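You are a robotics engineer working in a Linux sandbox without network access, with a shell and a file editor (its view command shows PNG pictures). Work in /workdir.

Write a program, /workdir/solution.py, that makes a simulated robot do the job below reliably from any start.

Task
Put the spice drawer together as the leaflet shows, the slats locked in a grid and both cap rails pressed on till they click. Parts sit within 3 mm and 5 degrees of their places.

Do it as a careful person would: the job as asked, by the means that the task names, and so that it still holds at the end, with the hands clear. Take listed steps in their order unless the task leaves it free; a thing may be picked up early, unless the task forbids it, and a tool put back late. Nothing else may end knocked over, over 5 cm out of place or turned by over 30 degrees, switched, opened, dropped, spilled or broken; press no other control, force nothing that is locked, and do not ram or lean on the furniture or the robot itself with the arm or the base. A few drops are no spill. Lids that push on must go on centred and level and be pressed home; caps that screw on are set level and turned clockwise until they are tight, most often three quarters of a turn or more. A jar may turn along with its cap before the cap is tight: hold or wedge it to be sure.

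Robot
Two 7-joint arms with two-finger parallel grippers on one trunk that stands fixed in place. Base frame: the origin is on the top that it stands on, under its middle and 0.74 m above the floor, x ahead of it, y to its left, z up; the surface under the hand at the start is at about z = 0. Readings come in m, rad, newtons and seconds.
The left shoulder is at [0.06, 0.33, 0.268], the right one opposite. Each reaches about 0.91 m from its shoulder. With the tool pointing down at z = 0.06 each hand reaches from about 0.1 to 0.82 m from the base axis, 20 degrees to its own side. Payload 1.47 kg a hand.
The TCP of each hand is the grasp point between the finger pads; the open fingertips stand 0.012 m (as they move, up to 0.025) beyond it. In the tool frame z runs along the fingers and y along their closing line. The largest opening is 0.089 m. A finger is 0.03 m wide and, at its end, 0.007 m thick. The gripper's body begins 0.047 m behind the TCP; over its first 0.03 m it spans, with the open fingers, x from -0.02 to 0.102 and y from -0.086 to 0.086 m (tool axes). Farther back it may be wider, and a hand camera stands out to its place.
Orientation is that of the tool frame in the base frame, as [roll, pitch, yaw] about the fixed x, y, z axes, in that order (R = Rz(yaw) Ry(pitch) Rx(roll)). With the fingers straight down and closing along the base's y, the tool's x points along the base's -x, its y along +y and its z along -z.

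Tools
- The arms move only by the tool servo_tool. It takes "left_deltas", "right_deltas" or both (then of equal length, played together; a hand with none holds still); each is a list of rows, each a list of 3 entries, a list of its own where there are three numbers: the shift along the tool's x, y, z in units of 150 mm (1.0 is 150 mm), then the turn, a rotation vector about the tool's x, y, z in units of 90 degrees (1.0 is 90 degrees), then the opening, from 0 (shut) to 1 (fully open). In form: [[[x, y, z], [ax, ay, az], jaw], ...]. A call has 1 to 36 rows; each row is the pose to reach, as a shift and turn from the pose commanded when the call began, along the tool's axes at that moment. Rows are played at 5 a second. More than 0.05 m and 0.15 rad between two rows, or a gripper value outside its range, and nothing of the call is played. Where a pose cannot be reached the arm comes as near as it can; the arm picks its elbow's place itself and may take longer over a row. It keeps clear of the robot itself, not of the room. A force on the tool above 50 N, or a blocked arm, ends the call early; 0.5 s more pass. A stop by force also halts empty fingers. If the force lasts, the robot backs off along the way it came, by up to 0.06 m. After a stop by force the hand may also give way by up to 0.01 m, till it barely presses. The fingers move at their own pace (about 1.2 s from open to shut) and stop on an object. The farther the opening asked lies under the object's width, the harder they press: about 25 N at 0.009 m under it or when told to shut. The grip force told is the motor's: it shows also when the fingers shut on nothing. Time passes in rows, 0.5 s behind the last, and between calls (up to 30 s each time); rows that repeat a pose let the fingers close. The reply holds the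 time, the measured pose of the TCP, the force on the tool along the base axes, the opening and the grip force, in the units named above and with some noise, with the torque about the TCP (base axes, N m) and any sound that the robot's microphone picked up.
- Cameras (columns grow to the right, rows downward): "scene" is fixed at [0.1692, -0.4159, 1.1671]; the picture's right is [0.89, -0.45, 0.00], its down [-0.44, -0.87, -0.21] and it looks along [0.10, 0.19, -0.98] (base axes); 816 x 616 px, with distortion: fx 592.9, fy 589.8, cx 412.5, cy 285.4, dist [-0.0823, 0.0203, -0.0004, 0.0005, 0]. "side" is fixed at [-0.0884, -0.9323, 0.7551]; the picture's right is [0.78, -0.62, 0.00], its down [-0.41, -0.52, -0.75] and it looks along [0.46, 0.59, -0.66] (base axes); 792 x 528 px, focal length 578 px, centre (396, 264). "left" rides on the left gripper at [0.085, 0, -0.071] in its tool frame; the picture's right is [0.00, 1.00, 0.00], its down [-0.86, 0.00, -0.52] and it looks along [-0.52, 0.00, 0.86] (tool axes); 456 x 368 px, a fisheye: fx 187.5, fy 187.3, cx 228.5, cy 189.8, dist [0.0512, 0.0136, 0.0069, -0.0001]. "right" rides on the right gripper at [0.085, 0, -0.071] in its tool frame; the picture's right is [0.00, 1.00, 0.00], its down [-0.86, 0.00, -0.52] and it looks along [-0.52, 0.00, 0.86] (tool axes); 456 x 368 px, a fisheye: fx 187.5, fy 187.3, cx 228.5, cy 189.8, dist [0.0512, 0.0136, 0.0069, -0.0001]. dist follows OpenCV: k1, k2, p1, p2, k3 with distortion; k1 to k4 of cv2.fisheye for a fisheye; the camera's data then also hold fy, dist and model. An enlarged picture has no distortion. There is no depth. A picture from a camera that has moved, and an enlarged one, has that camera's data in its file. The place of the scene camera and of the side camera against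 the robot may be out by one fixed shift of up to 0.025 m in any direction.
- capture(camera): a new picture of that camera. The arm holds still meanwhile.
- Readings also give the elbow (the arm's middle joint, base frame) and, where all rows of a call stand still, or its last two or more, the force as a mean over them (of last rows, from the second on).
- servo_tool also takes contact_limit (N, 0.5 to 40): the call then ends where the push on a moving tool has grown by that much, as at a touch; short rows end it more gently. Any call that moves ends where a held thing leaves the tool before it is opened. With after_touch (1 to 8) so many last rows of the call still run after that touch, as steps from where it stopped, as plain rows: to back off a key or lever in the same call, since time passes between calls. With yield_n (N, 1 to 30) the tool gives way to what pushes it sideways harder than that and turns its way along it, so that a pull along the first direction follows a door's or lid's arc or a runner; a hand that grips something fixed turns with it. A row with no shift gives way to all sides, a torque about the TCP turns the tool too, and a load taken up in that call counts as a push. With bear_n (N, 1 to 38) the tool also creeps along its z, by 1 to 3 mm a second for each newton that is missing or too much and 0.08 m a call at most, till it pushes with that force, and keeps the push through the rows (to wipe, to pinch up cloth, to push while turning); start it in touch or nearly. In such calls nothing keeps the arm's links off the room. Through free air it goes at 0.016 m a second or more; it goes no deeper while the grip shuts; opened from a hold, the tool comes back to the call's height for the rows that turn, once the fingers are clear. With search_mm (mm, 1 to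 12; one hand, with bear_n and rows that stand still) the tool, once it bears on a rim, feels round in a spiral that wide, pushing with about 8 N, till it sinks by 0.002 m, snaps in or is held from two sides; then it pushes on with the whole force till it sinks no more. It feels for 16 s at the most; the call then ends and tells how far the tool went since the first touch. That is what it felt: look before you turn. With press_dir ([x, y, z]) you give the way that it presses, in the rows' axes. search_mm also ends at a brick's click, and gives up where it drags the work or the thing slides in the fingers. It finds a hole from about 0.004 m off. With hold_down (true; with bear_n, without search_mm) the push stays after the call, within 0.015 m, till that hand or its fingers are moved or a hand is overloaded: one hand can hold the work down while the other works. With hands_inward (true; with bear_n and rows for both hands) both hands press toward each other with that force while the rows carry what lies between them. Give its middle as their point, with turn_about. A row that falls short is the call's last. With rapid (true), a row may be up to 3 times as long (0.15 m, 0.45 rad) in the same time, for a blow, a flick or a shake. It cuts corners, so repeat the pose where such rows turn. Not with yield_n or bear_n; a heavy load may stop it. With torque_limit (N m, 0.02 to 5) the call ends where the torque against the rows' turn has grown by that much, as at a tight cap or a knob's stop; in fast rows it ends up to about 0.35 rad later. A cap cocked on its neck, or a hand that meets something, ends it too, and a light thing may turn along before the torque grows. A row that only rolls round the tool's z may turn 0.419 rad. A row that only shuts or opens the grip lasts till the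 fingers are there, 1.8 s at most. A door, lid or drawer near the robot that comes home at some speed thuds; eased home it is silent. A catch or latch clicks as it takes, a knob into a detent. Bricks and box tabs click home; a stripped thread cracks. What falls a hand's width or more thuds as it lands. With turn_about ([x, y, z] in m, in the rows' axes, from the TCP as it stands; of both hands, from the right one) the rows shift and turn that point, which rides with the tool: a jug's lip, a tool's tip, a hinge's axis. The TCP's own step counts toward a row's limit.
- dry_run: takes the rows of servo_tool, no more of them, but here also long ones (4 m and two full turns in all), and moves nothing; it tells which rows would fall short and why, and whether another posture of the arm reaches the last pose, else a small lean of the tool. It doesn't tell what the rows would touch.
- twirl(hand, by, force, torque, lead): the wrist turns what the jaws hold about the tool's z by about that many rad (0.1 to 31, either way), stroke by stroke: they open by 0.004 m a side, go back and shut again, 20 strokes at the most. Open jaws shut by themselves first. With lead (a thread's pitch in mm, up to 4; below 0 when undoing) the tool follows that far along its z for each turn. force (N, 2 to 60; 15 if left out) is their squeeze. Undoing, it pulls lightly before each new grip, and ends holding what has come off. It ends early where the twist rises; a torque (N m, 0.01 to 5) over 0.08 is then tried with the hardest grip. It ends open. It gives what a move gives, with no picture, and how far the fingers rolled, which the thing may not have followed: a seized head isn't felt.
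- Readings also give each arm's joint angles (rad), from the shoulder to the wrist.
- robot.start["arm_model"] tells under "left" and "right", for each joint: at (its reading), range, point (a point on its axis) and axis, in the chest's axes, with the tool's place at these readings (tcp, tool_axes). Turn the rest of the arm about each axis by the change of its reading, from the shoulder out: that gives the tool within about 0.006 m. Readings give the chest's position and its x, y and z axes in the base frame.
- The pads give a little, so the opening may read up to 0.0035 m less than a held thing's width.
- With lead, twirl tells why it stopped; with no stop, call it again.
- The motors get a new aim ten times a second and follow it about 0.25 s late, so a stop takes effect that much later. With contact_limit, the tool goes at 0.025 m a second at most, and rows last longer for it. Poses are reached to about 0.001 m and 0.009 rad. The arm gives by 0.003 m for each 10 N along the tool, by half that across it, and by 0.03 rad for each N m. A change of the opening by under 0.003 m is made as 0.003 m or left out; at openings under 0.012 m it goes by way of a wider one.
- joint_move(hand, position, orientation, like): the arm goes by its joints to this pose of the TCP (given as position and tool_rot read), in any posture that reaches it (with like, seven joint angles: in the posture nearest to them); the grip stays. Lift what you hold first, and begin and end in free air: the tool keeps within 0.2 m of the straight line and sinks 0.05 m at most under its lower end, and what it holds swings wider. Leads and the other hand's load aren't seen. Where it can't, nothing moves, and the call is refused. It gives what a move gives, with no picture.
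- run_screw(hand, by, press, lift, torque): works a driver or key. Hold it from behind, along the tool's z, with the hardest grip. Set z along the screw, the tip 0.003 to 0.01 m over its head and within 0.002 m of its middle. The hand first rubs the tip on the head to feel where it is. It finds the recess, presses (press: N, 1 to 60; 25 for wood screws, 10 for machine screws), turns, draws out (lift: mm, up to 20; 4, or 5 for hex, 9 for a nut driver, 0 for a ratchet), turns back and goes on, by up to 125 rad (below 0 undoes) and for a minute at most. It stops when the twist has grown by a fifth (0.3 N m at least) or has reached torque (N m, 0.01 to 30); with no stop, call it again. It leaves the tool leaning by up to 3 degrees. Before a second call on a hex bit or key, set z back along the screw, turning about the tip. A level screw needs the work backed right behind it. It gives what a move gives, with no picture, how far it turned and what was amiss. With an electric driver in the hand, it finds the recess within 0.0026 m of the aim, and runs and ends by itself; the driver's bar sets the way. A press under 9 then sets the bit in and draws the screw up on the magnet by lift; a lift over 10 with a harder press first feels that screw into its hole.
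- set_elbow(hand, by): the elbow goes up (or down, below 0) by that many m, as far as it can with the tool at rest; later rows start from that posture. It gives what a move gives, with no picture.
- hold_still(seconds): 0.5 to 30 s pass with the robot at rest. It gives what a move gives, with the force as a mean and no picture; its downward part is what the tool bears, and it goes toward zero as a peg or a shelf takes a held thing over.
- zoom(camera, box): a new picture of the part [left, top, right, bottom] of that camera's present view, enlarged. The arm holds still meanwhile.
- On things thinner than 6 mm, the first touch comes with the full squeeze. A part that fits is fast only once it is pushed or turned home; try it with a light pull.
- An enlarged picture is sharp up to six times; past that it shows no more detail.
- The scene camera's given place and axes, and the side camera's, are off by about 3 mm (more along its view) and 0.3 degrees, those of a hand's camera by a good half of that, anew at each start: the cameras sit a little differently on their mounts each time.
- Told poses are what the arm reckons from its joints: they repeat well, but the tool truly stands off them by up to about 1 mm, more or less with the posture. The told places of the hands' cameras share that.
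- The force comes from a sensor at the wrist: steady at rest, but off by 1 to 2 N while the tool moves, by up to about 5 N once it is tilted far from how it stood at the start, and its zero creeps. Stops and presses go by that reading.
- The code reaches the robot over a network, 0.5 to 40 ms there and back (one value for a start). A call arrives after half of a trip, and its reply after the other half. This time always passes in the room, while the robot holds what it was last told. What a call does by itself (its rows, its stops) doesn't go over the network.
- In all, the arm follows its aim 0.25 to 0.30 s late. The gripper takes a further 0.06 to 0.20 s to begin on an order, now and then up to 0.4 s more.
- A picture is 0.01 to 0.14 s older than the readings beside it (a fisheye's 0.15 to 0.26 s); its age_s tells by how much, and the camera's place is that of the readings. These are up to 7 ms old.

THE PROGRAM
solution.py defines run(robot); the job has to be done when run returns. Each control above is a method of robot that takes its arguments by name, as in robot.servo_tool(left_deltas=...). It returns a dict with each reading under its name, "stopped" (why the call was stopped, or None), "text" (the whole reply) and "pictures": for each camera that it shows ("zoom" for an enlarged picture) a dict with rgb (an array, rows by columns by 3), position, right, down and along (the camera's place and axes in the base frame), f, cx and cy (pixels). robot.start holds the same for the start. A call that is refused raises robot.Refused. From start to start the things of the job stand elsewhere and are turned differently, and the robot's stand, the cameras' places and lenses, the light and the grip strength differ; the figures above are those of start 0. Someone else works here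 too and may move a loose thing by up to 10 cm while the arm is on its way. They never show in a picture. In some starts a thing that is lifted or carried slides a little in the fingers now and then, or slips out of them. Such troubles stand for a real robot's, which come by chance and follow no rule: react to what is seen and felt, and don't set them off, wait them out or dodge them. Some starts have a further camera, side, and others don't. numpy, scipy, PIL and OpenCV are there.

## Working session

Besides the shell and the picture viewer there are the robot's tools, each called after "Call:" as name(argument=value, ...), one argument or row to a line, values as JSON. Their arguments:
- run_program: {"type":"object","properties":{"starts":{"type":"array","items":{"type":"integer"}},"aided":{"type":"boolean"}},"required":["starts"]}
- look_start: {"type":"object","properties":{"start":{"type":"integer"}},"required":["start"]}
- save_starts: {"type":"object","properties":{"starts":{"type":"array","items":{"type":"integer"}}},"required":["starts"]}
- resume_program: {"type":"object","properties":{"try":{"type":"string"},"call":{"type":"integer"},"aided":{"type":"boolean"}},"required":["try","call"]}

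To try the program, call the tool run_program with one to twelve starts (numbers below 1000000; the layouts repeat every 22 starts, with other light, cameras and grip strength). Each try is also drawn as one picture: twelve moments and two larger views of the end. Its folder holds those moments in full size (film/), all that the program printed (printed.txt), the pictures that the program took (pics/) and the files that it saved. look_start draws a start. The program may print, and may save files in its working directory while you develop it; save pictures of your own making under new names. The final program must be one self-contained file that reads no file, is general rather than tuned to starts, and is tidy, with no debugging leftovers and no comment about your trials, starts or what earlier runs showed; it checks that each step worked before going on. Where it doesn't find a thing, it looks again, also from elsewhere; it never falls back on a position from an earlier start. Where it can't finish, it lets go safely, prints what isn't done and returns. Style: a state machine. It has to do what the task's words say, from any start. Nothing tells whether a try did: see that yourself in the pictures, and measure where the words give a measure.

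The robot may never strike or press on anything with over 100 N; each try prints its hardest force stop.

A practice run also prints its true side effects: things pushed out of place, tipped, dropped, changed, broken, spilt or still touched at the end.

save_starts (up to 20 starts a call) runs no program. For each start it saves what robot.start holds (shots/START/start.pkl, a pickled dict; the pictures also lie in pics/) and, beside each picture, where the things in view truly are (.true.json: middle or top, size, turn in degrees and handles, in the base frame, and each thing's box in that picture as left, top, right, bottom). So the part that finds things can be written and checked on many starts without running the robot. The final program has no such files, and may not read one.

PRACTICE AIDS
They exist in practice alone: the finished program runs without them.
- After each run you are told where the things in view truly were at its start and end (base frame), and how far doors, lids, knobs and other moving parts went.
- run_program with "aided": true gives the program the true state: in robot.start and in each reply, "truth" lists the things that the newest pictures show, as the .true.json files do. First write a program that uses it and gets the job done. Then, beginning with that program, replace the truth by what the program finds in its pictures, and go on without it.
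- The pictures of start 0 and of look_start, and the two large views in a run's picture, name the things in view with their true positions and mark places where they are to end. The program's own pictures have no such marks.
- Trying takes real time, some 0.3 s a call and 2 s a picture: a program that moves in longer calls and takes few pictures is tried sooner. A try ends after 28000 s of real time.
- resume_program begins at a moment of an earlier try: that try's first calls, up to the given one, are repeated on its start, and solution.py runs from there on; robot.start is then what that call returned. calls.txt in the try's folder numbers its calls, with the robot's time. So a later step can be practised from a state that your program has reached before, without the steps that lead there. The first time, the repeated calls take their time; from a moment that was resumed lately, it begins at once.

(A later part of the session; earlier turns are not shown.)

```bash
cd /workdir; sed -n 312,520p src/g_job.py
```

```text
            spot[2] = max(spot[2] - 0.008, 0.0045 + 0.007 * lean + 0.0155 * abs(roll))
            yield (pose_of(spot, (0, 0, yaw))
                   @ pose_of((-0.02 - 0.02 * lean, aside, 0), (roll, 0, 0))
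                   @ pose_of(turn=(0, lean, 0)) @ hand_pose((0, 0, tip_reach(0)), turn))

    def drags(self, way):
        """Poses of the shut fingers just over a part that lies flat, to draw it a level way."""
        part, yaw = self.part, np.arctan2(way[1], way[0])
        low, high = part.shape.levels(part.pose)
        ahead = way * np.ptp(apply(part.pose, part.shape.corners) @ way) / 4
        for along, turn in itertools.product((0, 0.03, -0.03), np.arange(4) * PI / 2):
            x, y, _ = part.middle + ahead + along * part.pose[:3, 0]
            if high - low < 0.025:
                yield hand_pose((x, y, high + tip_reach(0) + 2.5 * MM), yaw + turn)

    def pushes(self):
        """The ways to push the part lengthwise or to drag it sideways, first those after which it
        can be gripped. Each is an arm, the fingers' first pose, their shift and if it is a drag."""
        part, room, whole = self.part, self.room(self.part, BEYOND), self.room(None, BEYOND)
        snug, hand, stirs = min(Solid(part.placed).gap(room), 0) - 2 * MM, hand_boxes(0), []
        for length, side in itertools.product((0.04, 0.055, 0.07, 0.085), (0, 2, 1, 3)):
            way = pose_of(turn=(0, 0, heading(part.pose) + side * PI / 2))[:3, 0]
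            shifts = [pose_of(share * length * way) for share in (0.3, 0.6, 0.9, 1)]
            if Solid(*[(shift @ part.pose, part.shape.boxes) for shift in shifts]).gap(room) < snug:
                continue
            shift, drag = pose_of((length + RUN_UP) * way), side % 2 == 1
            pushes = [(arm, tips, shift, drag) for tips in (self.drags if drag else self.pokes)(way)
                      if Solid((tips, hand), (backed(tips, 0.03), hand)).gap(whole) > 1.5 * MM
                      and Solid((shifts[1] @ tips, hand), (shift @ tips, hand)).gap(room) > 1.5 * MM
                      for arm in self.nearest_arms(part.middle) if arm.may_reach(tips)]
            if pushes and any(self.options(shifts[2] @ part.pose)):
                yield from pushes[:8]
            else:
                stirs += pushes[:8]
        yield from stirs

    def free_place(self):
        """The tool's nearest pose over a place on the table with room for its load and itself."""
        arm, shape, widest, best = self.arm, self.part.shape, 0, self.arm.aim
        others = solid_of(self.things(self.part) + [each.foot for each in self.arms])
        depth, yaw = shape.levels(HAND_DOWN @ arm.hold)[0], arm.split(arm.aim)[1]
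        spots = np.array(list(itertools.product(*[np.arange(*ends, 0.015) for ends in WORKSPACE.T],
                                                np.arange(-2, 3) * PI / 4)))
        remoteness = np.linalg.norm(spots * (1, 1, 0.1) - (*arm.aim[:2, 3], 0), axis=1)
        for x, y, turn in spots[np.argsort(remoteness)]:
            tool = hand_pose((x, y, -depth), yaw + turn)
            ends, above = apply(tool @ arm.hold, ends_of(shape))[:, :2], raised(tool, 0.15)
            if ((ends == np.clip(ends, *WORKSPACE)).all() and arm.may_reach(tool, 0.5)
                    and distance(above, arm.kept_in_reach(above)) < MM):
                gap = arm.gaps([tool], others)[0]
                if gap > widest:
                    widest, best = gap, raised(tool, 0.025)
                if gap == CLEARANCE:
                    break
        return best

    def meetings(self):
        """The ways to pass the held part on, a right angle nearer to its top: each is the pose of
        the hand that gives, the other hand's grasp and the way round to the seat."""
        giver, taker, ways = self.arm, self.partner(self.arm), {}
        grasps = [grasp for quarter in ((0,) if self.grasp.quarter % 2 else (1, 3))
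                  for grasp in grasps_of(self.part.shape, quarter)]
        for grasp, yaw in itertools.product(sorted(grasps, key=lambda grasp: grasp.cost), (PI, 0)):
            offered = rolled(-giver.side * PI / 4) @ hand_pose((0, 0, 0), yaw)
            taken, kind = offered @ giver.hold @ grasp.pose, (grasp.quarter, grasp.pose[0, 0] > 0)
            hands = [Solid((pose, hand_boxes(width)), (pose, finger_boxes(width + 0.024)))
                     for pose, width in ((offered, giver.width), (taken, grasp.width))]
            if kind not in ways and taken[2, 2] < -0.5 and hands[0].gap(hands[1]) > HANDS_APART:
                flip = self.seat_flip(taker, grasp)
                if grasp.quarter or flip is not None:
                    ways[kind] = pose_of(-taken[:3, 3] / 2) @ offered, grasp, flip
        for turn, (offered, grasp, flip) in itertools.product((0, 0.5, -0.5, 1, -1), ways.values()):
            offered = pose_of(MEETING, (0, 0, turn)) @ offered
            if giver.may_reach(offered) and taker.may_reach(offered @ giver.hold @ grasp.pose):
                yield offered, grasp, flip

    def hover(self, inwards=0.0):
        """The tool's pose that holds the part over its seat, or drawn in by a share from there."""
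        target = self.target(self.flip)
        shift = inwards * (self.frame.pose - target)[:2, 3]
        return pose_of((*shift, self.step.entrance + HOVER)) @ target @ inverse(self.arm.hold)


# ---------------------------------------------------------------- the state machine

VISITS = 12  # how often one step may enter the same state
NUDGES = ((0, 0), (0.8, 0), (0, 1.3), (0, -1.3), (1.5, 0), (-0.9, 0), (0.8, 2), (0.8, -2))  # mm
SEATED = np.array([0.004, 0.003])  # the largest misfit, as measured, of a part in its seat


class State(Enum):
    SURVEY = auto()
    CALIBRATE = auto()
    IDENTIFY = auto()
    CHOOSE = auto()
    LOCATE = auto()
    SEARCH = auto()
    DISLODGE = auto()
    PICK = auto()
    RESTAGE = auto()
    HAND_OVER = auto()
    ALIGN = auto()
    INSERT = auto()
    PRESS = auto()
    VERIFY = auto()
    RECOVER = auto()
    INSPECT = auto()
    FINISH = auto()


class Job(Planner):
    """The state machine: each state is a method of its name that returns the next state.

    For the present part, source holds where it stood at first, misses counts searches in vain,
    caught counts how often it stuck on its way in, and away points from the end that did.
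    """

    def __init__(self, robot):
        super().__init__(robot)
        self.views, self.visits = [], Counter()
        self.source, self.misses, self.caught, self.away = [], 0, 0, 1

    def run(self):
        state = State.SURVEY
        while state is not State.FINISH and self.visits[state] < VISITS:
            self.visits[state] += 1
            try:
                state = getattr(self, state.name.lower())()
            except Dropped:
                state = State.SEARCH
            except Blocked:
                state = State.RECOVER
        self.finish()

    # ---- finding the kit

    def survey(self):
        """Looks the table over, each time from higher up, and finds the frame."""
        self.views = self.tour(0.33 + 0.03 * min(self.visits[State.SURVEY] - 1, 2))
        self.frame = self.frame or next(iter(Finder(self.views, []).find([FRAME])), None)
        if not self.frame:
            return State.SURVEY if self.visits[State.SURVEY] < 3 else State.FINISH
        return State.IDENTIFY if self.visits[State.IDENTIFY] else State.CALIBRATE

    def calibrate(self):
        """Takes both hands round the frame, to learn how their cameras sit."""
        views = [view for arm in self.arms[::-1]
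                 for view in self.ring(arm, self.frame.middle, 0.22, 0.18)]
        fit_mounts(self.frame, views, self.things(self.frame))
        self.place_frame(self.frame.pose)
        return State.IDENTIFY

    def identify(self):
        """Finds the rest of the kit in the survey's views; in the last survey also lying down."""
        last = self.visits[State.SURVEY] > 2
        finder = Finder(self.views, self.things(), np.eye(4) if last else None)
        for sure in (True, False):
            self.add(finder.find([shape for shape in self.missing() if shape is not BATTEN], sure))
        self.add(Finder(self.views, self.things()).find([BATTEN] * self.missing().count(BATTEN)))
        complete = all(shape in (LEAFLET, BATTEN) for shape in self.missing())
        return State.CHOOSE if complete or last else State.SURVEY

    # ---- getting hold of a part

    def choose(self):
        """Begins the leaflet's next step."""
        if not self.steps:
            return State.INSPECT
        self.visits.clear()
        self.part, self.spoilt, self.caught = None, [], 0
        self.part = next(iter(self.spares()), None)
        self.source = [self.part.pose] if self.part else []
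        return State.LOCATE if self.part else State.SEARCH

    def locate(self):
        """Plans a grasp, and checks from close by that the part is where it was thought to be."""
        if not self.plan():
            return State.DISLODGE if self.visits[State.SEARCH] else State.SEARCH
        arm, part, ends = self.arm, self.part, ends_of(self.part.shape)
        arm.opening = self.grasp.opening
        self.move(arm, backed(part.pose @ self.grasp.pose, STAND_OFF))
        fit = Fit(part, [arm.look(core_corners(part))], self.things(part), resting_spread(part))
        if not (fit.good or self.visits[State.SEARCH] and fit.support > 0.55):
            return State.SEARCH
        moved = np.linalg.norm(apply(fit.pose, ends) - apply(part.pose, ends), axis=1)
        part.pose = fit.pose
        return State.PICK if moved.max() < 0.004 else State.LOCATE

    def search(self):
        """Looks for a part that was dropped or moved: round its last place, then everywhere."""
        lost, self.misses = self.part, self.misses + 1
        if lost in self.parts:
            self.parts.remove(lost)
        for arm in self.arms:
            arm.let_go(arm.width + 0.014)
            arm.glide(raised(arm.aim, max(0, 0.24 - arm.aim[2, 3])))
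            arm.opening = FULL_OPENING
        if lost and self.misses % 3:
            height = 0.22 + 0.03 * (self.misses % 3)
            views = self.ring(self.nearest_arms(lost.middle)[0], lost.middle, height, 0.22, 7)
        else:
            views = self.tour()
        self.refit_frame(views)
        hints = [self.target(np.eye(4))] + self.source + ([lost.pose] if lost else [])
        found = self.look_for(self.step.shape, views, hints)
        if not found:
            return State.SEARCH if self.misses < 6 else State.FINISH
        self.part, self.misses = found[0], 0
        return State.VERIFY if self.misfit(self.part, self.step).max() < 0.008 else State.LOCATE
```

```bash
cd /workdir; cat src/e_arm.py src/f_grasps.py
```

```text
# ---------------------------------------------------------------- the arms

HAND_DOWN = np.diag([-1.0, 1.0, -1.0, 1.0])
WRIST_OFFSET = (0.076, 0.247)  # from the TCP to the wrist's middle: aside and back
NEAREST = 0.185  # how near the hand may come to its shoulder, seen from above
FOLDED, FULL_STRETCH = 0.14, 0.638  # from the shoulder to the wrist: elbow nearly shut, and open
ROW_TURN = 0.13
CLEARANCE = 0.028  # what a move through the air keeps off things
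GIVE, TWIST_GIVE = 0.3 * MM, 0.03  # how far the arm gives for each N and N m


class Dropped(Exception):
    """The held part has left the fingers."""


class Blocked(Exception):
    """A move through free air has ended before its goal."""


def hand_pose(position, yaw):
    """The tool pointing down; at yaw 0 its camera is on the side of the base's -x."""
    return pose_of(position, (0, 0, yaw)) @ HAND_DOWN


def backed(pose, length):
    """A tool's pose drawn back along its fingers."""
    return pose @ pose_of((0, 0, -length))


def line(start, goal, step):
    """A straight path, without its start, in steps that fit into the robot's rows."""
    rows = max(distance(start, goal) / step, angle_between(start, goal) / ROW_TURN, 1)
    count = int(np.ceil(rows))
    return [blend(start, goal, (k + 1) / count) for k in range(count)]


class Arm:
    """One arm: its last readings, the pose it was last sent to (aim), its load and its camera."""

    def __init__(self, robot, name):
        self.robot, self.name = robot, name
        self.shoulder = np.array(robot.start["arm_model"][name]["point"][0][:2])
        self.height = robot.start["chest position"][2]
        self.side = np.sign(self.shoulder[1])
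        self.mount, self.held, self.hold, self.clicks = np.eye(4), None, None, 0
        self.read(robot.start)
        self.aim, self.opening = self.pose, FULL_OPENING

    @property
    def hand(self):
        return Obstacle(self.pose, hand_boxes(self.width))

    @property
    def foot(self):
        return Obstacle(pose_of((*self.shoulder, 0)), PILLAR)

    @property
    def upper_arm(self):
        bearing = self.bearing(self.pose[:3, 3])
        return Obstacle(pose_of((*self.shoulder, 0), (0, 0, bearing)), UPPER_ARM)

    @property
    def home(self):
        return hand_pose((0.28, self.shoulder[1] + 0.23 * self.side, 0.33), PI)

    def read(self, reply):
        """Takes in a reply's readings and sounds; raises Dropped if the load has gone."""
        self.pose = pose_of(reply[self.name + "_position"])
        self.pose[:3, :3] = Rotation.from_euler("xyz", reply[self.name + "_tool_rot"]).as_matrix()
        self.width = reply[self.name + "_grip_width"]
        self.load = np.r_[reply[self.name + "_contact_force"], reply[self.name + "_torque"]]
        self.stopped = reply.get("stopped") or ""
        heard = " ".join(text for text in reply.get("text", "").splitlines()
                         if text.startswith("heard"))
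        self.clicks += ("snap" in heard) - ("pop" in heard)
        if self.held:
            self.held.pose = self.pose @ self.hold
            if self.width < 3 * MM or "left the tool" in self.stopped:
                self.held, self.aim = None, self.pose if self.stopped else self.aim
                raise Dropped

    def rows(self, path):
        """A path as the robot's rows; their turns run on past half a revolution."""
        rows, last = [], np.zeros(3)
        for pose in path:
            shift, turn = step_between(self.aim, pose).reshape(2, 3)
            last = min((turn + 2 * PI * k * unit(turn) for k in (0, -1, 1)),
                       key=lambda vector: np.linalg.norm(vector - last))
            rows.append([(shift / 0.15).tolist(), (last / (PI / 2)).tolist(),
                         float(self.opening / FULL_OPENING)])
        return {self.name + "_deltas": rows}

    def play(self, path, **options):
        """Goes through the poses of a path; tells whether the tool got to its end."""
        for first in range(0, len(path), 36):
            piece, start = path[first:first + 36], self.aim
            try:
                reply = self.robot.servo_tool(**self.rows(piece), **options)
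            except self.robot.Refused:
                return False
            self.aim = piece[-1]
            self.read(reply)
            if "on the row's line" in reply["text"]:
                self.aim = min(line(start, piece[-1], 0.2 * MM),
                               key=lambda pose: distance(pose, self.pose))
                return False
            allowed = 0.008 + 0.0004 * np.linalg.norm(self.load[:3])
            if (self.stopped or angle_between(self.pose, self.aim) > 0.06
                    or distance(self.pose, self.aim) > allowed):
                self.aim = self.pose
                return False
        return True

    def go(self, path):
        """Goes through free air; raises Blocked if the tool does not get to the path's end."""
        path = [self.aim] + [self.drawn_in(pose) for pose in path + path[-1:] * 2]
        steps = [step for start, goal in zip(path, path[1:]) for step in line(start, goal, 0.045)]
        if not self.play(steps):
            raise Blocked

    def glide(self, goal, step=0.025):
        self.go(line(self.aim, goal, step))

    def feel(self, goal, force):
        """Goes slowly towards a goal; tells whether it met something on the way."""
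        return not self.play(line(self.aim, goal, 0.004) + [goal] * 2, contact_limit=force)

    def grip(self, opening):
        self.opening = opening
        self.play([self.aim])
        self.play([self.aim] * 3)

    def take(self, thing, hold):
        self.held, self.hold = thing, hold
        thing.pose = self.pose @ hold

    def let_go(self, opening):
        self.held = None
        self.grip(min(opening, FULL_OPENING))

    def eased(self, load):
        """The aim, shifted level and turned about the upright as far as a load bends the arm."""
        shift = GIVE * np.where(np.abs(load[:2]) > 1, np.clip(load[:2], -6, 6), 0)
        return self.shifted(shift, TWIST_GIVE * load[5] * (abs(load[5]) > 0.08))

    def steered(self, goal, points):
        """The aim, corrected so that points that ride with the tool come over their goals."""
        miss = (apply(goal, points) - apply(self.pose, points)).mean(axis=0)
        twist = (self.pose[:3, :3] @ turn_between(self.pose, goal))[2]
        return self.shifted(0.7 * miss[:2], 0.5 * twist)

    def shifted(self, shift, twist):
        place = self.aim[:3, 3]
        return pose_of(place + (*shift, 0), (0, 0, twist)) @ pose_of(-place) @ self.aim

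    def bearing(self, position):
        offset = position[:2] - self.shoulder
        return np.arctan2(offset[1], offset[0])

    def split(self, pose):
        """A pose as the wrist's turn (0 to 2 pi, with its stops at both ends), yaw and lean."""
        _, _, z, w = Rotation.from_matrix((pose @ HAND_DOWN)[:3, :3]).as_quat()
        bearing = self.bearing(pose[:3, 3])
        wrist = (2 * np.arctan2(z, w) - bearing) % (2 * PI)
        return wrist, bearing + wrist, turn_between(hand_pose((0, 0, 0), bearing + wrist), pose)

    def slack(self, pose):
        """How much farther the arm could stretch at a pose."""
        x, y, z = apply(inverse(pose), (*self.shoulder, self.height))
        return FULL_STRETCH - np.hypot(np.hypot(x, y) - WRIST_OFFSET[0], z + WRIST_OFFSET[1])

    def drawn_in(self, pose):
        """A pose, drawn in as far as the arm's length and the workspace's far side ask."""
        for _ in range(3):
            shift = unit(pose[:2, 3] - self.shoulder) * min(self.slack(pose), 0)
            pose = pose_of((*shift, 0)) @ pose
        return pose_of((min(FARTHEST - self.body(pose).farthest, 0), 0, 0)) @ pose

    def may_reach(self, pose, wrist_margin=0.3):
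        """Whether a pose is within the arm's and the wrist's range, and off the other shoulder."""
        tool, camera, wrist = apply(pose, [(0, 0, 0), (0.11, 0, -0.1), (0, 0, -0.2)])[:, :2]
        other = self.shoulder * (1, -1)
        return (np.linalg.norm(wrist - self.shoulder) > NEAREST and self.slack(pose) > 0.005
                and np.linalg.norm(tool - other) > 0.2 and np.linalg.norm(camera - other) > 0.148
                and abs(self.split(pose)[0] - PI) < PI - wrist_margin)

    def at_ease(self, pose):
        """Whether a pose is in reach with the wrist and the elbow well off their stops."""
        return self.may_reach(pose) and self.slack(pose) < FULL_STRETCH - FOLDED

    def kept_in_reach(self, pose):
        """The nearest pose that is in reach, and well away from both shoulders."""
        for shoulder in (self.shoulder, self.shoulder * (1, -1)):
            offset = pose[:2, 3] - shoulder
            shift = unit(offset) * max(NEAREST + 0.05 - np.linalg.norm(offset), 0)
            pose = pose_of((*shift, 0)) @ pose
        return self.drawn_in(pose)

    def polar(self, pose):
        """A pose as its radius and bearing from the shoulder, its height, yaw and lean."""
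        _, yaw, lean = self.split(pose)
        radius = np.linalg.norm(pose[:2, 3] - self.shoulder)
        return np.array([radius, self.bearing(pose[:3, 3]), pose[2, 3], yaw, *lean])

    def sweep(self, start, goal, step=0.033):
        """A path that swings round the shoulder and turns the way the wrist allows."""
        first, last, path = self.polar(start), self.polar(goal), []
        change = last - first
        length = np.linalg.norm(change[:3] * (1, max(first[0], last[0]), 1))
        turn = abs(change[3]) + np.linalg.norm(change[4:])
        count = int(np.ceil(max(length / step, turn / ROW_TURN, 1)))
        for radius, bearing, z, yaw, *lean in np.linspace(first, last, count + 1)[1:]:
            x, y = self.shoulder + radius * np.array([np.cos(bearing), np.sin(bearing)])
            path.append(hand_pose((x, y, z), yaw) @ pose_of(turn=lean))
        return path

    def body(self, pose):
        """The hand and its load, with the tool at a pose."""
        load = [(pose @ self.hold, self.held.shape.boxes)] if self.held else []
        return Solid((pose, hand_boxes(max(self.opening, self.width))), *load)

    def gaps(self, path, solid):
        """How far, up to the clearance that is wanted, the hand and its load keep off a solid."""
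        return np.array([min(CLEARANCE, self.body(pose).gap(solid)) for pose in path])

    def can_reach(self, poses):
        """Whether the arm can go through these poses in turn, by a dry run."""
        path = [step for start, goal in zip([self.aim] + poses, poses)
                for step in self.sweep(start, goal)[::-6][::-1]]
        try:
            return "every row is in reach" in self.robot.dry_run(**self.rows(path[-36:]))["text"]
        except self.robot.Refused:
            return False

    def straighten(self):
        """Brings the elbow back over the line from the shoulder to the tool."""
        bearing, wrist = self.bearing(self.aim[:3, 3]), self.split(self.aim)[0]
        like = np.array([-self.side * bearing, -0.4, 0, 2.2, 0, 1.2, self.side * (wrist - PI)])
        try:
            self.read(self.robot.joint_move(
                hand=self.name, position=self.aim[:3, 3].tolist(), like=like.tolist(),
                orientation=Rotation.from_matrix(self.aim[:3, :3]).as_euler("xyz").tolist()))
        except self.robot.Refused:
            return
        if self.stopped:
            self.aim = self.pose

    def raise_elbow(self):
        """Brings the elbow as high as it goes, away from the trunk, with the tool at rest."""
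        with suppress(self.robot.Refused):
            self.read(self.robot.set_elbow(hand=self.name, by=0.2))

    def look(self, points, margin=0.012):
        """An enlarged picture that holds the points, as far as the camera sees them."""
        local = apply(inverse(self.pose @ CAMERA), points)
        off_axis = np.arctan2(np.linalg.norm(local[:, :2], axis=1), local[:, 2])
        lens = self.robot.start["pictures"][self.name]
        radius = off_axis * np.polyval([*lens["dist"][::-1], 1], np.minimum(off_axis, 1.2) ** 2)
        pixels = (lens["cx"], lens["cy"]) + lens["f"] * radius[:, None] * unit(local[:, :2])
        size = np.array(lens["rgb"].shape[1::-1])
        pixels = np.clip(pixels, (0.14 * size[0], 0), (0.86 * size[0], 0.8 * size[1]))
        pad = lens["f"] * margin / np.linalg.norm(local, axis=1).min()
        low, high = pixels.min(axis=0) - pad, pixels.max(axis=0) + pad
        half = np.clip((high - low) / 2, 38, size / 2)
        middle = np.clip((low + high) / 2, half, size - half)
        window = np.concatenate([middle - half, middle + half]).astype(int)
        reply = self.robot.zoom(camera=self.name, box=window.tolist())
        return View(reply["pictures"]["zoom"], self)


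# ---------------------------------------------------------------- grasps

SLANTS = 0.15 * np.arange(-4, 5)
BITES = np.array([26, 19, 14, 11.5, 8, 4.7]) * MM  # how far the fingertips reach over a part


class Grasp(NamedTuple):
    """The tool's pose in a part's axes, and the fingers' distance when they meet it and before.

    quarter counts right angles round the part's length from the grasp that comes from its top;
    along is the distance from its middle. A part that is pinched at a slant swings into line as
    it is lifted: in_line is the grasp that it has then.
    """
    pose: np.ndarray
    width: float
    opening: float
    quarter: int
    along: float
    cost: float
    in_line: "Grasp | None" = None

    @property
    def lifted(self):
        return self.in_line or self

    def clears(self, pose, solid):
        """Whether the hand keeps off a solid, open and shut, when the part is at this pose."""
        tool = pose @ self.pose
        return (Solid((backed(tool, 2 * MM), hand_boxes(self.opening))).gap(solid) > 2 * MM
                and Solid((tool, hand_boxes(self.width))).gap(solid) > 0.7 * MM)


def jaws_on(width, height, bite, slant, yaw):
    """The tool's pose, from the middle of a bar's top, and the width that its fingers take in
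    when they reach by bite past both edges of that top."""
    drop = width * abs(np.sin(slant))
    skew = min(height, (bite + drop) / np.cos(slant)) * np.sin(slant)
    span = width * np.cos(slant) + abs(skew)
    return rolled(slant) @ hand_pose((0, -skew / 2, tip_reach(span) - bite - drop / 2), yaw), span


@cache
def grasps_of(shape, quarter, slant=0.0):
    """The grasps of a shape from one side, or at a slant to it, the best first."""
    turn, solid, grasps = rolled(quarter * PI / 2), Solid((np.eye(4), shape.boxes)), []
    pitch, penalty = (0.01, 10 + 8 * abs(slant)) if slant else (0.005, 0)
    for handle in shape.handles:
        low, high = np.sort(apply(inverse(turn), handle), axis=0)
        _, width, height = high - low
        swings = slant and width < 2 * height
        if abs(slant) > 0.35 and not swings:
            continue
        count = (high[0] - 4 * MM) // pitch * (high[0] > 0.02)
        bites = [bite for bite in (BITES[2:] if slant else BITES) if bite < height + 0.008]
        places, bites = np.arange(-count, count + 1) * pitch, bites[:3 if slant else 5]
        for yaw, along, (shallow, bite) in itertools.product((0, PI), places, enumerate(bites)):
            top = turn @ pose_of((along, (low[1] + high[1]) / 2, high[2]))
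            pose, span = jaws_on(width, height, bite, slant, yaw)
            if (span + 6 * MM > FULL_OPENING
                    or Solid((top @ pose, hand_boxes(span + 4 * MM))).gap(solid) < 1.5 * MM):
                continue
            off = (abs(abs(along) - shape.aside) / 2 if quarter
                   else abs(along * np.cos(yaw) + shape.lead))
            cost = off / 0.02 + 0.6 * shallow + penalty
            straight = top @ jaws_on(width, height, bite, 0, yaw)[0]
            in_line = Grasp(straight, width, width + 0.012, quarter, along, 0) if swings else None
            grasps += [Grasp(top @ pose, span, min(span + spare * MM, FULL_OPENING), quarter, along,
                             cost + 0.5 * narrow, in_line)
                       for narrow, spare in enumerate((24, 12, 6))]
    return sorted(grasps, key=lambda grasp: grasp.cost)
```

```bash
cd /workdir; cat src/a_geometry.py src/b_shapes.py
```

```text
"""Assembles the spice drawer: back, front, three short slats, two long slats, two cap rails.

Things are found by fitting their edge models to the hands' pictures. Lengths are in metres
unless a name or a docstring says mm; a pose is a 4 x 4 matrix in the base frame.
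"""
import itertools
from collections import Counter
from contextlib import suppress
from enum import Enum, auto
from functools import cache, cached_property
from typing import NamedTuple

import cv2
import numpy as np
from scipy.spatial.transform import Rotation

MM = 0.001
PI = np.pi


# ---------------------------------------------------------------- poses and boxes

def pose_of(position=(0, 0, 0), turn=(0, 0, 0)):
    """The pose at a position, turned by a rotation vector."""
    pose = np.eye(4)
    pose[:3, :3] = Rotation.from_rotvec(turn).as_matrix()
    pose[:3, 3] = position
    return pose


def rolled(angle):
    return pose_of(turn=(angle, 0, 0))


def inverse(pose):
    return np.linalg.inv(pose)


def apply(pose, points):
    return np.asarray(points, float) @ pose[:3, :3].T + pose[:3, 3]


def transport(pose):
    """How a small shift and turn in a pose's own axes read in the axes that it is given in."""
    turn = pose[:3, :3]
    return np.block([[turn, np.cross(pose[:3, 3], turn.T).T], [np.zeros((3, 3)), turn]])


def step_between(a, b):
    """The shift and the turn, in a's axes, that take pose a to pose b."""
    return np.concatenate([(inverse(a) @ b)[:3, 3], turn_between(a, b)])


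def raised(pose, height):
    return pose_of((0, 0, height)) @ pose


def turn_between(a, b):
    """The rotation vector, in a's axes, that turns pose a into pose b."""
    return Rotation.from_matrix(a[:3, :3].T @ b[:3, :3]).as_rotvec()


def angle_between(a, b):
    return np.linalg.norm(turn_between(a, b))


def distance(a, b):
    return np.linalg.norm(a[:3, 3] - b[:3, 3])


def blend(a, b, share):
    pose = a @ pose_of(turn=share * turn_between(a, b))
    pose[:3, 3] += share * (b[:3, 3] - a[:3, 3])
    return pose


def heading(pose):
    return np.arctan2(pose[1, 0], pose[0, 0])


def cant(pose):
    """How far a pose is rolled, about its x, from lying squarely on one of its four sides."""
    return (np.arctan2(pose[2, 1], pose[2, 2]) + PI / 4) % (PI / 2) - PI / 4


def levelled(pose):
    return pose_of(pose[:3, 3], (0, 0, heading(pose)))


def unit(vectors):
    return vectors / np.maximum(np.linalg.norm(vectors, axis=-1, keepdims=True), 1e-12)


def box(x, y, z):
    """A box from its three ranges in mm."""
    return np.sort(np.array([x, y, z], float), axis=1).T * MM


class Solid:
    """Boxes placed in the base frame: their middles, axes (as columns) and half sizes."""

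    def __init__(self, *placed):
        middles, axes, halves = [np.zeros((0, 3))], [np.zeros((0, 3, 3))], [np.zeros((0, 3))]
        for pose, boxes in placed:
            middles.append(apply(pose, boxes.mean(axis=1)))
            axes.append(np.broadcast_to(pose[:3, :3], (len(boxes), 3, 3)))
            halves.append((boxes[:, 1] - boxes[:, 0]) / 2)
        self.middles, self.axes, self.halves = map(np.concatenate, (middles, axes, halves))

    @property
    def farthest(self):
        """How far it reaches along the base's x."""
        return (self.middles[:, 0] + (np.abs(self.axes[:, 0]) * self.halves).sum(axis=1)).max()

    def first_hit(self, origin, rays):
        """For each ray, the multiple of it at which it enters the solid, and that face's number."""
        towards = self.middles - origin
        clear = (towards ** 2).sum(axis=1) - (self.halves ** 2).sum(axis=1)
        cone = np.where(clear > 0, np.sqrt(abs(clear)), -np.inf)
        ray, hit = np.nonzero(unit(rays) @ towards.T > cone)
        way = (rays @ self.axes)[hit, ray].T + 1e-12
        centre = np.einsum("ni,nij->jn", towards, self.axes)[:, hit] / way
        span = self.halves.T[:, hit] / np.abs(way)
        enter, leave = (centre - span).max(axis=0), (centre + span).min(axis=0)
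        order = np.nonzero((enter < leave) & (leave > 0))[0]
        order = order[np.argsort(-enter[order])]
        nearest, faces = np.full(len(rays), np.inf), np.full(len(rays), -1)
        nearest[ray[order]] = enter[order]
        faces[ray[order]] = 3 * hit[order] + (centre - span)[:, order].argmax(axis=0)
        return nearest, faces

    def gap(self, other):
        """The least gap to another solid by separating axes; below zero where they overlap."""
        between = other.middles[None] - self.middles[:, None]
        reach = np.linalg.norm(self.halves, axis=1)[:, None] + np.linalg.norm(other.halves, axis=1)
        i, j = np.nonzero(np.linalg.norm(between, axis=2) < reach + 0.05)
        if len(i) == 0:
            return 0.05
        a, b = self.axes[i].transpose(0, 2, 1), other.axes[j].transpose(0, 2, 1)
        normals = np.concatenate([a, b, np.cross(a[:, :, None], b[:, None]).reshape(-1, 9, 3)], 1)
        usable = np.linalg.norm(normals, axis=2) > 1e-3
        normals = unit(normals)
        gaps = (np.abs(normals @ between[i, j, :, None])
                - np.abs(normals @ self.axes[i]) @ self.halves[i, :, None]
                - np.abs(normals @ other.axes[j]) @ other.halves[j, :, None])[..., 0]
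        return min(0.05, np.where(usable, gaps, -np.inf).max(axis=1).min())


def solid_of(things, *more):
    return Solid(*[thing.placed for thing in things], *more)


class Shape:
    """A rigid shape made of boxes, with points along its edges.

    x runs along its length, z up from its foot. core is the box whose long edges anchor a
    search; bulk holds boxes that take room but show no useful edges. It is gripped by its core
    or its other handles: from its top best lead mm from the middle, from other sides best aside
    mm from it, which leaves room for a second hand. roll is its lean when it stands.
    """

    def __init__(self, name, boxes, core, bulk=(), spacing=4, roll=0.0, lead=0, aside=70,
                 handles=()):
        self.name, self.core, self.roll = name, core, roll
        self.lead, self.aside, self.handles = lead * MM, aside * MM, [core, *handles]
        self.body, self.boxes = np.array(boxes), np.array([*boxes, *bulk])
        self.low, self.high = self.boxes[:, 0].min(axis=0), self.boxes[:, 1].max(axis=0)
        self.middle = (self.low + self.high) / 2
        self.sided = bool(abs(self.boxes[:, :, 1].sum()) > MM)
        self.corners = np.array([corner for low, high in self.boxes
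                                 for corner in itertools.product(*zip(low, high))])
        found = [self._edge(low, high, axis, sides, spacing * MM)
                 for low, high in boxes for axis in range(3)
                 for sides in itertools.product((-1, 1), repeat=2)]
        self.points, self.tangents, self.outward, self.convex = map(np.concatenate, zip(*found))

    def levels(self, pose):
        """The heights of its lowest and its highest point at a pose."""
        heights = apply(pose, self.corners)[:, 2]
        return heights.min(), heights.max()

    def _edge(self, low, high, axis, sides, spacing):
        """Points on one edge of a box, where the shape as a whole has a corner."""
        length = high[axis] - low[axis]
        count = max(2, round(length / spacing)) if length > 3.5 * MM else 0
        across = np.delete(np.eye(3), axis, axis=0)
        points = np.tile(np.where(np.array(sides) @ across > 0, high, low), (count, 1))
        points[:, axis] = low[axis] + length * (np.arange(count) + 0.5) / max(count, 1)
        quadrants = np.array([(1, 1), (1, -1), (-1, 1), (-1, -1)]) @ across
        probes = (points[:, None] + 0.2 * MM * quadrants)[:, :, None]
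        filled = ((probes > self.boxes[:, 0]) & (probes < self.boxes[:, 1])).all(axis=3).any(axis=2)
        outward = np.sign(-(filled @ quadrants))
        keep = filled.sum(axis=1) % 2 == 1
        return (points[keep], np.tile(np.eye(3)[axis], (keep.sum(), 1)), outward[keep],
                filled.sum(axis=1)[keep] == 1)


class Thing:
    """A shape at a pose."""

    def __init__(self, shape, pose):
        self.shape, self.pose = shape, pose

    @property
    def middle(self):
        return apply(self.pose, self.shape.middle)

    @property
    def placed(self):
        return self.pose, self.shape.boxes


class Obstacle(NamedTuple):
    """Boxes that take room and hide things, but that are not looked for."""
    pose: np.ndarray
    boxes: np.ndarray
    shape = None

    @property
    def placed(self):
        return self.pose, self.boxes


# ---------------------------------------------------------------- the kit and the gripper (mm)

PANEL_AT = 105.0
SHORT_AT = (-67.5, 0.0, 67.5)
LONG_AT = (33.5, -33.5)
WALL_AT = 138.0
FLOOR_TOP, PANEL_TOP, WALL_TOP, RAIL_FOOT, RACK_FOOT = 8.0, 78.0, 90.0, 79.0, 5.0
LEAD_IN = 1.3


def between_slots(ends, slots, widen=0.0):
    """The ranges that are left between two ends by slots, each given as (middle, width)."""
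    cuts = [middle + side * (width / 2 + widen) for middle, width in slots for side in (-1, 1)]
    cuts = sorted(cuts + list(ends))
    return list(zip(cuts[::2], cuts[1::2]))


def slotted(half_length, slots, y, root, mouth):
    """A strip from height root to height mouth, cut by slots that widen at the mouth."""
    ends, neck = (-half_length, half_length), mouth - 3 * np.sign(mouth - root)
    return ([box(x, y, (root, neck)) for x in between_slots(ends, slots)]
            + [box(x, y, (neck, mouth)) for x in between_slots(ends, slots, LEAD_IN)])


def frame_shape():
    grooves = [(side * PANEL_AT, 13) for side in (-1, 1)] + [(x, 7) for x in LONG_AT]
    boxes = [box((-120, 120), (-144, 144), (2, FLOOR_TOP))]
    mat_and_runners = [box((-135, 135), (-165, 165), (0, 2))]
    for side in (-1, 1):
        boxes += [box((-120, 120), (137 * side, 144 * side), (FLOOR_TOP, WALL_TOP))]
        boxes += slotted(120, grooves, (132 * side, 137 * side), FLOOR_TOP, WALL_TOP)
        mat_and_runners += [box((-112, 112), (144 * side, 150 * side), (25, 60))]
    return Shape("frame", boxes, box((-120, 120), (-144, 144), (2, WALL_TOP)), mat_and_runners, 7)


def rack_shape(low, high):
    """The two combs that hold a part upright, in the part's axes; low and high are its faces."""
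    pieces = [((low - 21, high + 21), (-RACK_FOOT, 0)), ((low - 21, low - 0.5), (0, 18)),
              ((high + 0.5, high + 21), (0, 18))]
    boxes = [box((38 * side, 62 * side), y, z) for side in (-1, 1) for y, z in pieces]
    return Shape("rack", boxes, boxes[0])


SHORT_SLOTS = [(y, 7) for y in SHORT_AT]
PANEL = [box((-136, 136), (-6, 2), (0, 70))] + slotted(136, SHORT_SLOTS, (2, 6), 0, 70)
FACE = box((-155, 155), (-34, -18), (0, 100))
FACING = ([box((-110, 110), (-18, -6), (0, 64)), box((-155, 155), (-32, -18), (0, 100))]
          + [box((-155, 155), (-34, -32), z) for z in ((0, 22), (78, 100))]
          + [box((125 * side, 155 * side), (-34, -32), (22, 78)) for side in (-1, 1)])
KNOB = box((-13, 13), (-50, -34), (37, 63))

FRAME = frame_shape()
BACK = Shape("back panel", PANEL, box((-136, 136), (-6, 6), (0, 70)))
FRONT = Shape("front", PANEL + FACING, FACE, [KNOB], aside=0,
              handles=[box((-136, 136), (-18, 6), (0, 70)), KNOB])
SHORT = Shape("short slat", [box((-101.5, 101.5), (-3, 3), (0, 27))]
              + slotted(101.5, [(x, 7) for x in LONG_AT], (-3, 3), 27, 54),
              box((-101.5, 101.5), (-3, 3), (0, 54)))
LONG = Shape("long slat", [box((-136, 136), (-3, 3), (27, 54))]
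             + slotted(136, SHORT_SLOTS, (-3, 3), 27, 0), box((-136, 136), (-3, 3), (0, 54)),
             lead=35)
RAIL = Shape("cap rail", [box((-120, 120), (-9, 9), (11, 14))]
             + [box((-120, 120), (6.2 * side, 9 * side), (0, 11)) for side in (-1, 1)],
             box((-120, 120), (-9, 9), (0, 14)), lead=10)
BAR = box((-80, 80), (-4, 4), (0, 21))
BATTEN = Shape("batten", [BAR], BAR)
RACKS = {BACK: rack_shape(-6, 6), FRONT: rack_shape(-34, 6), SHORT: rack_shape(-3, 3),
         LONG: rack_shape(-3, 3)}
SHEET = box((-210, 210), (-1, 1), (0, 297))
LEAFLET = Shape("leaflet", [SHEET], SHEET, [box((-208, 208), (3, 40), (30, 240))], 6, roll=-0.51)
TABLE = Obstacle(np.eye(4), np.array([box((-500, 1200), (-1200, 1200), (-100, 0))]))
FARTHEST = 0.72  # no hand or load goes farther ahead of the base
BEYOND = Obstacle(pose_of((FARTHEST, 0, 0)), np.array([box((0, 200), (-1200, 1200), (0, 1200))]))
PILLAR = np.array([box((-65, 65), (-65, 65), (0, 380))])
UPPER_ARM = np.array([box((-55, 55), (-125, 125), (200, 340)),
                      box((-200, 65), (-90, 90), (340, 680))])

FULL_OPENING = 0.089
CAMERA = np.array([[0, -0.855, -0.519, 0.085],
                   [1, 0, 0, 0],
                   [0, -0.519, 0.855, -0.071],
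                   [0, 0, 0, 1]])


def tip_reach(opening):
    """How far the fingertips stand beyond the TCP at an opening."""
    return np.interp(opening / MM, (0, 27, 55, 72, 89), (25, 24, 20.5, 17, 11.5)) * MM


def finger_boxes(opening):
    half, tip = opening / MM / 2, tip_reach(opening) / MM
    knuckle = 55 + 0.75 * half
    return np.array([piece for side in (-1, 1) for piece in (
        box((-15.5, 15.5), (side * half, side * (half + 7)), (tip - 9, tip)),
        box((-15.5, 15.5), (side * half, side * (half + 13)), (tip - 40, tip - 9)),
        box((-15, 15), (side * (half + 3), side * (half + 24)), (tip - 72, tip - 38)),
        box((-9, 9), (side * (half + 10), side * knuckle), (tip - 100, tip - 54)))])


PALM = np.array([box((-26, 26), (-53, 53), (-100, -47)), box((-38, 38), (-53, 53), (-190, -100))])
HOUSING = np.array([box((26, 111), (-17, 17), (-130, -66)), box((-65, -26), (-20, 20), (-125, -80)),
                    box((-60, 60), (-60, 60), (-300, -190))])


def hand_boxes(opening):
    return np.concatenate([finger_boxes(opening), PALM, HOUSING])
```

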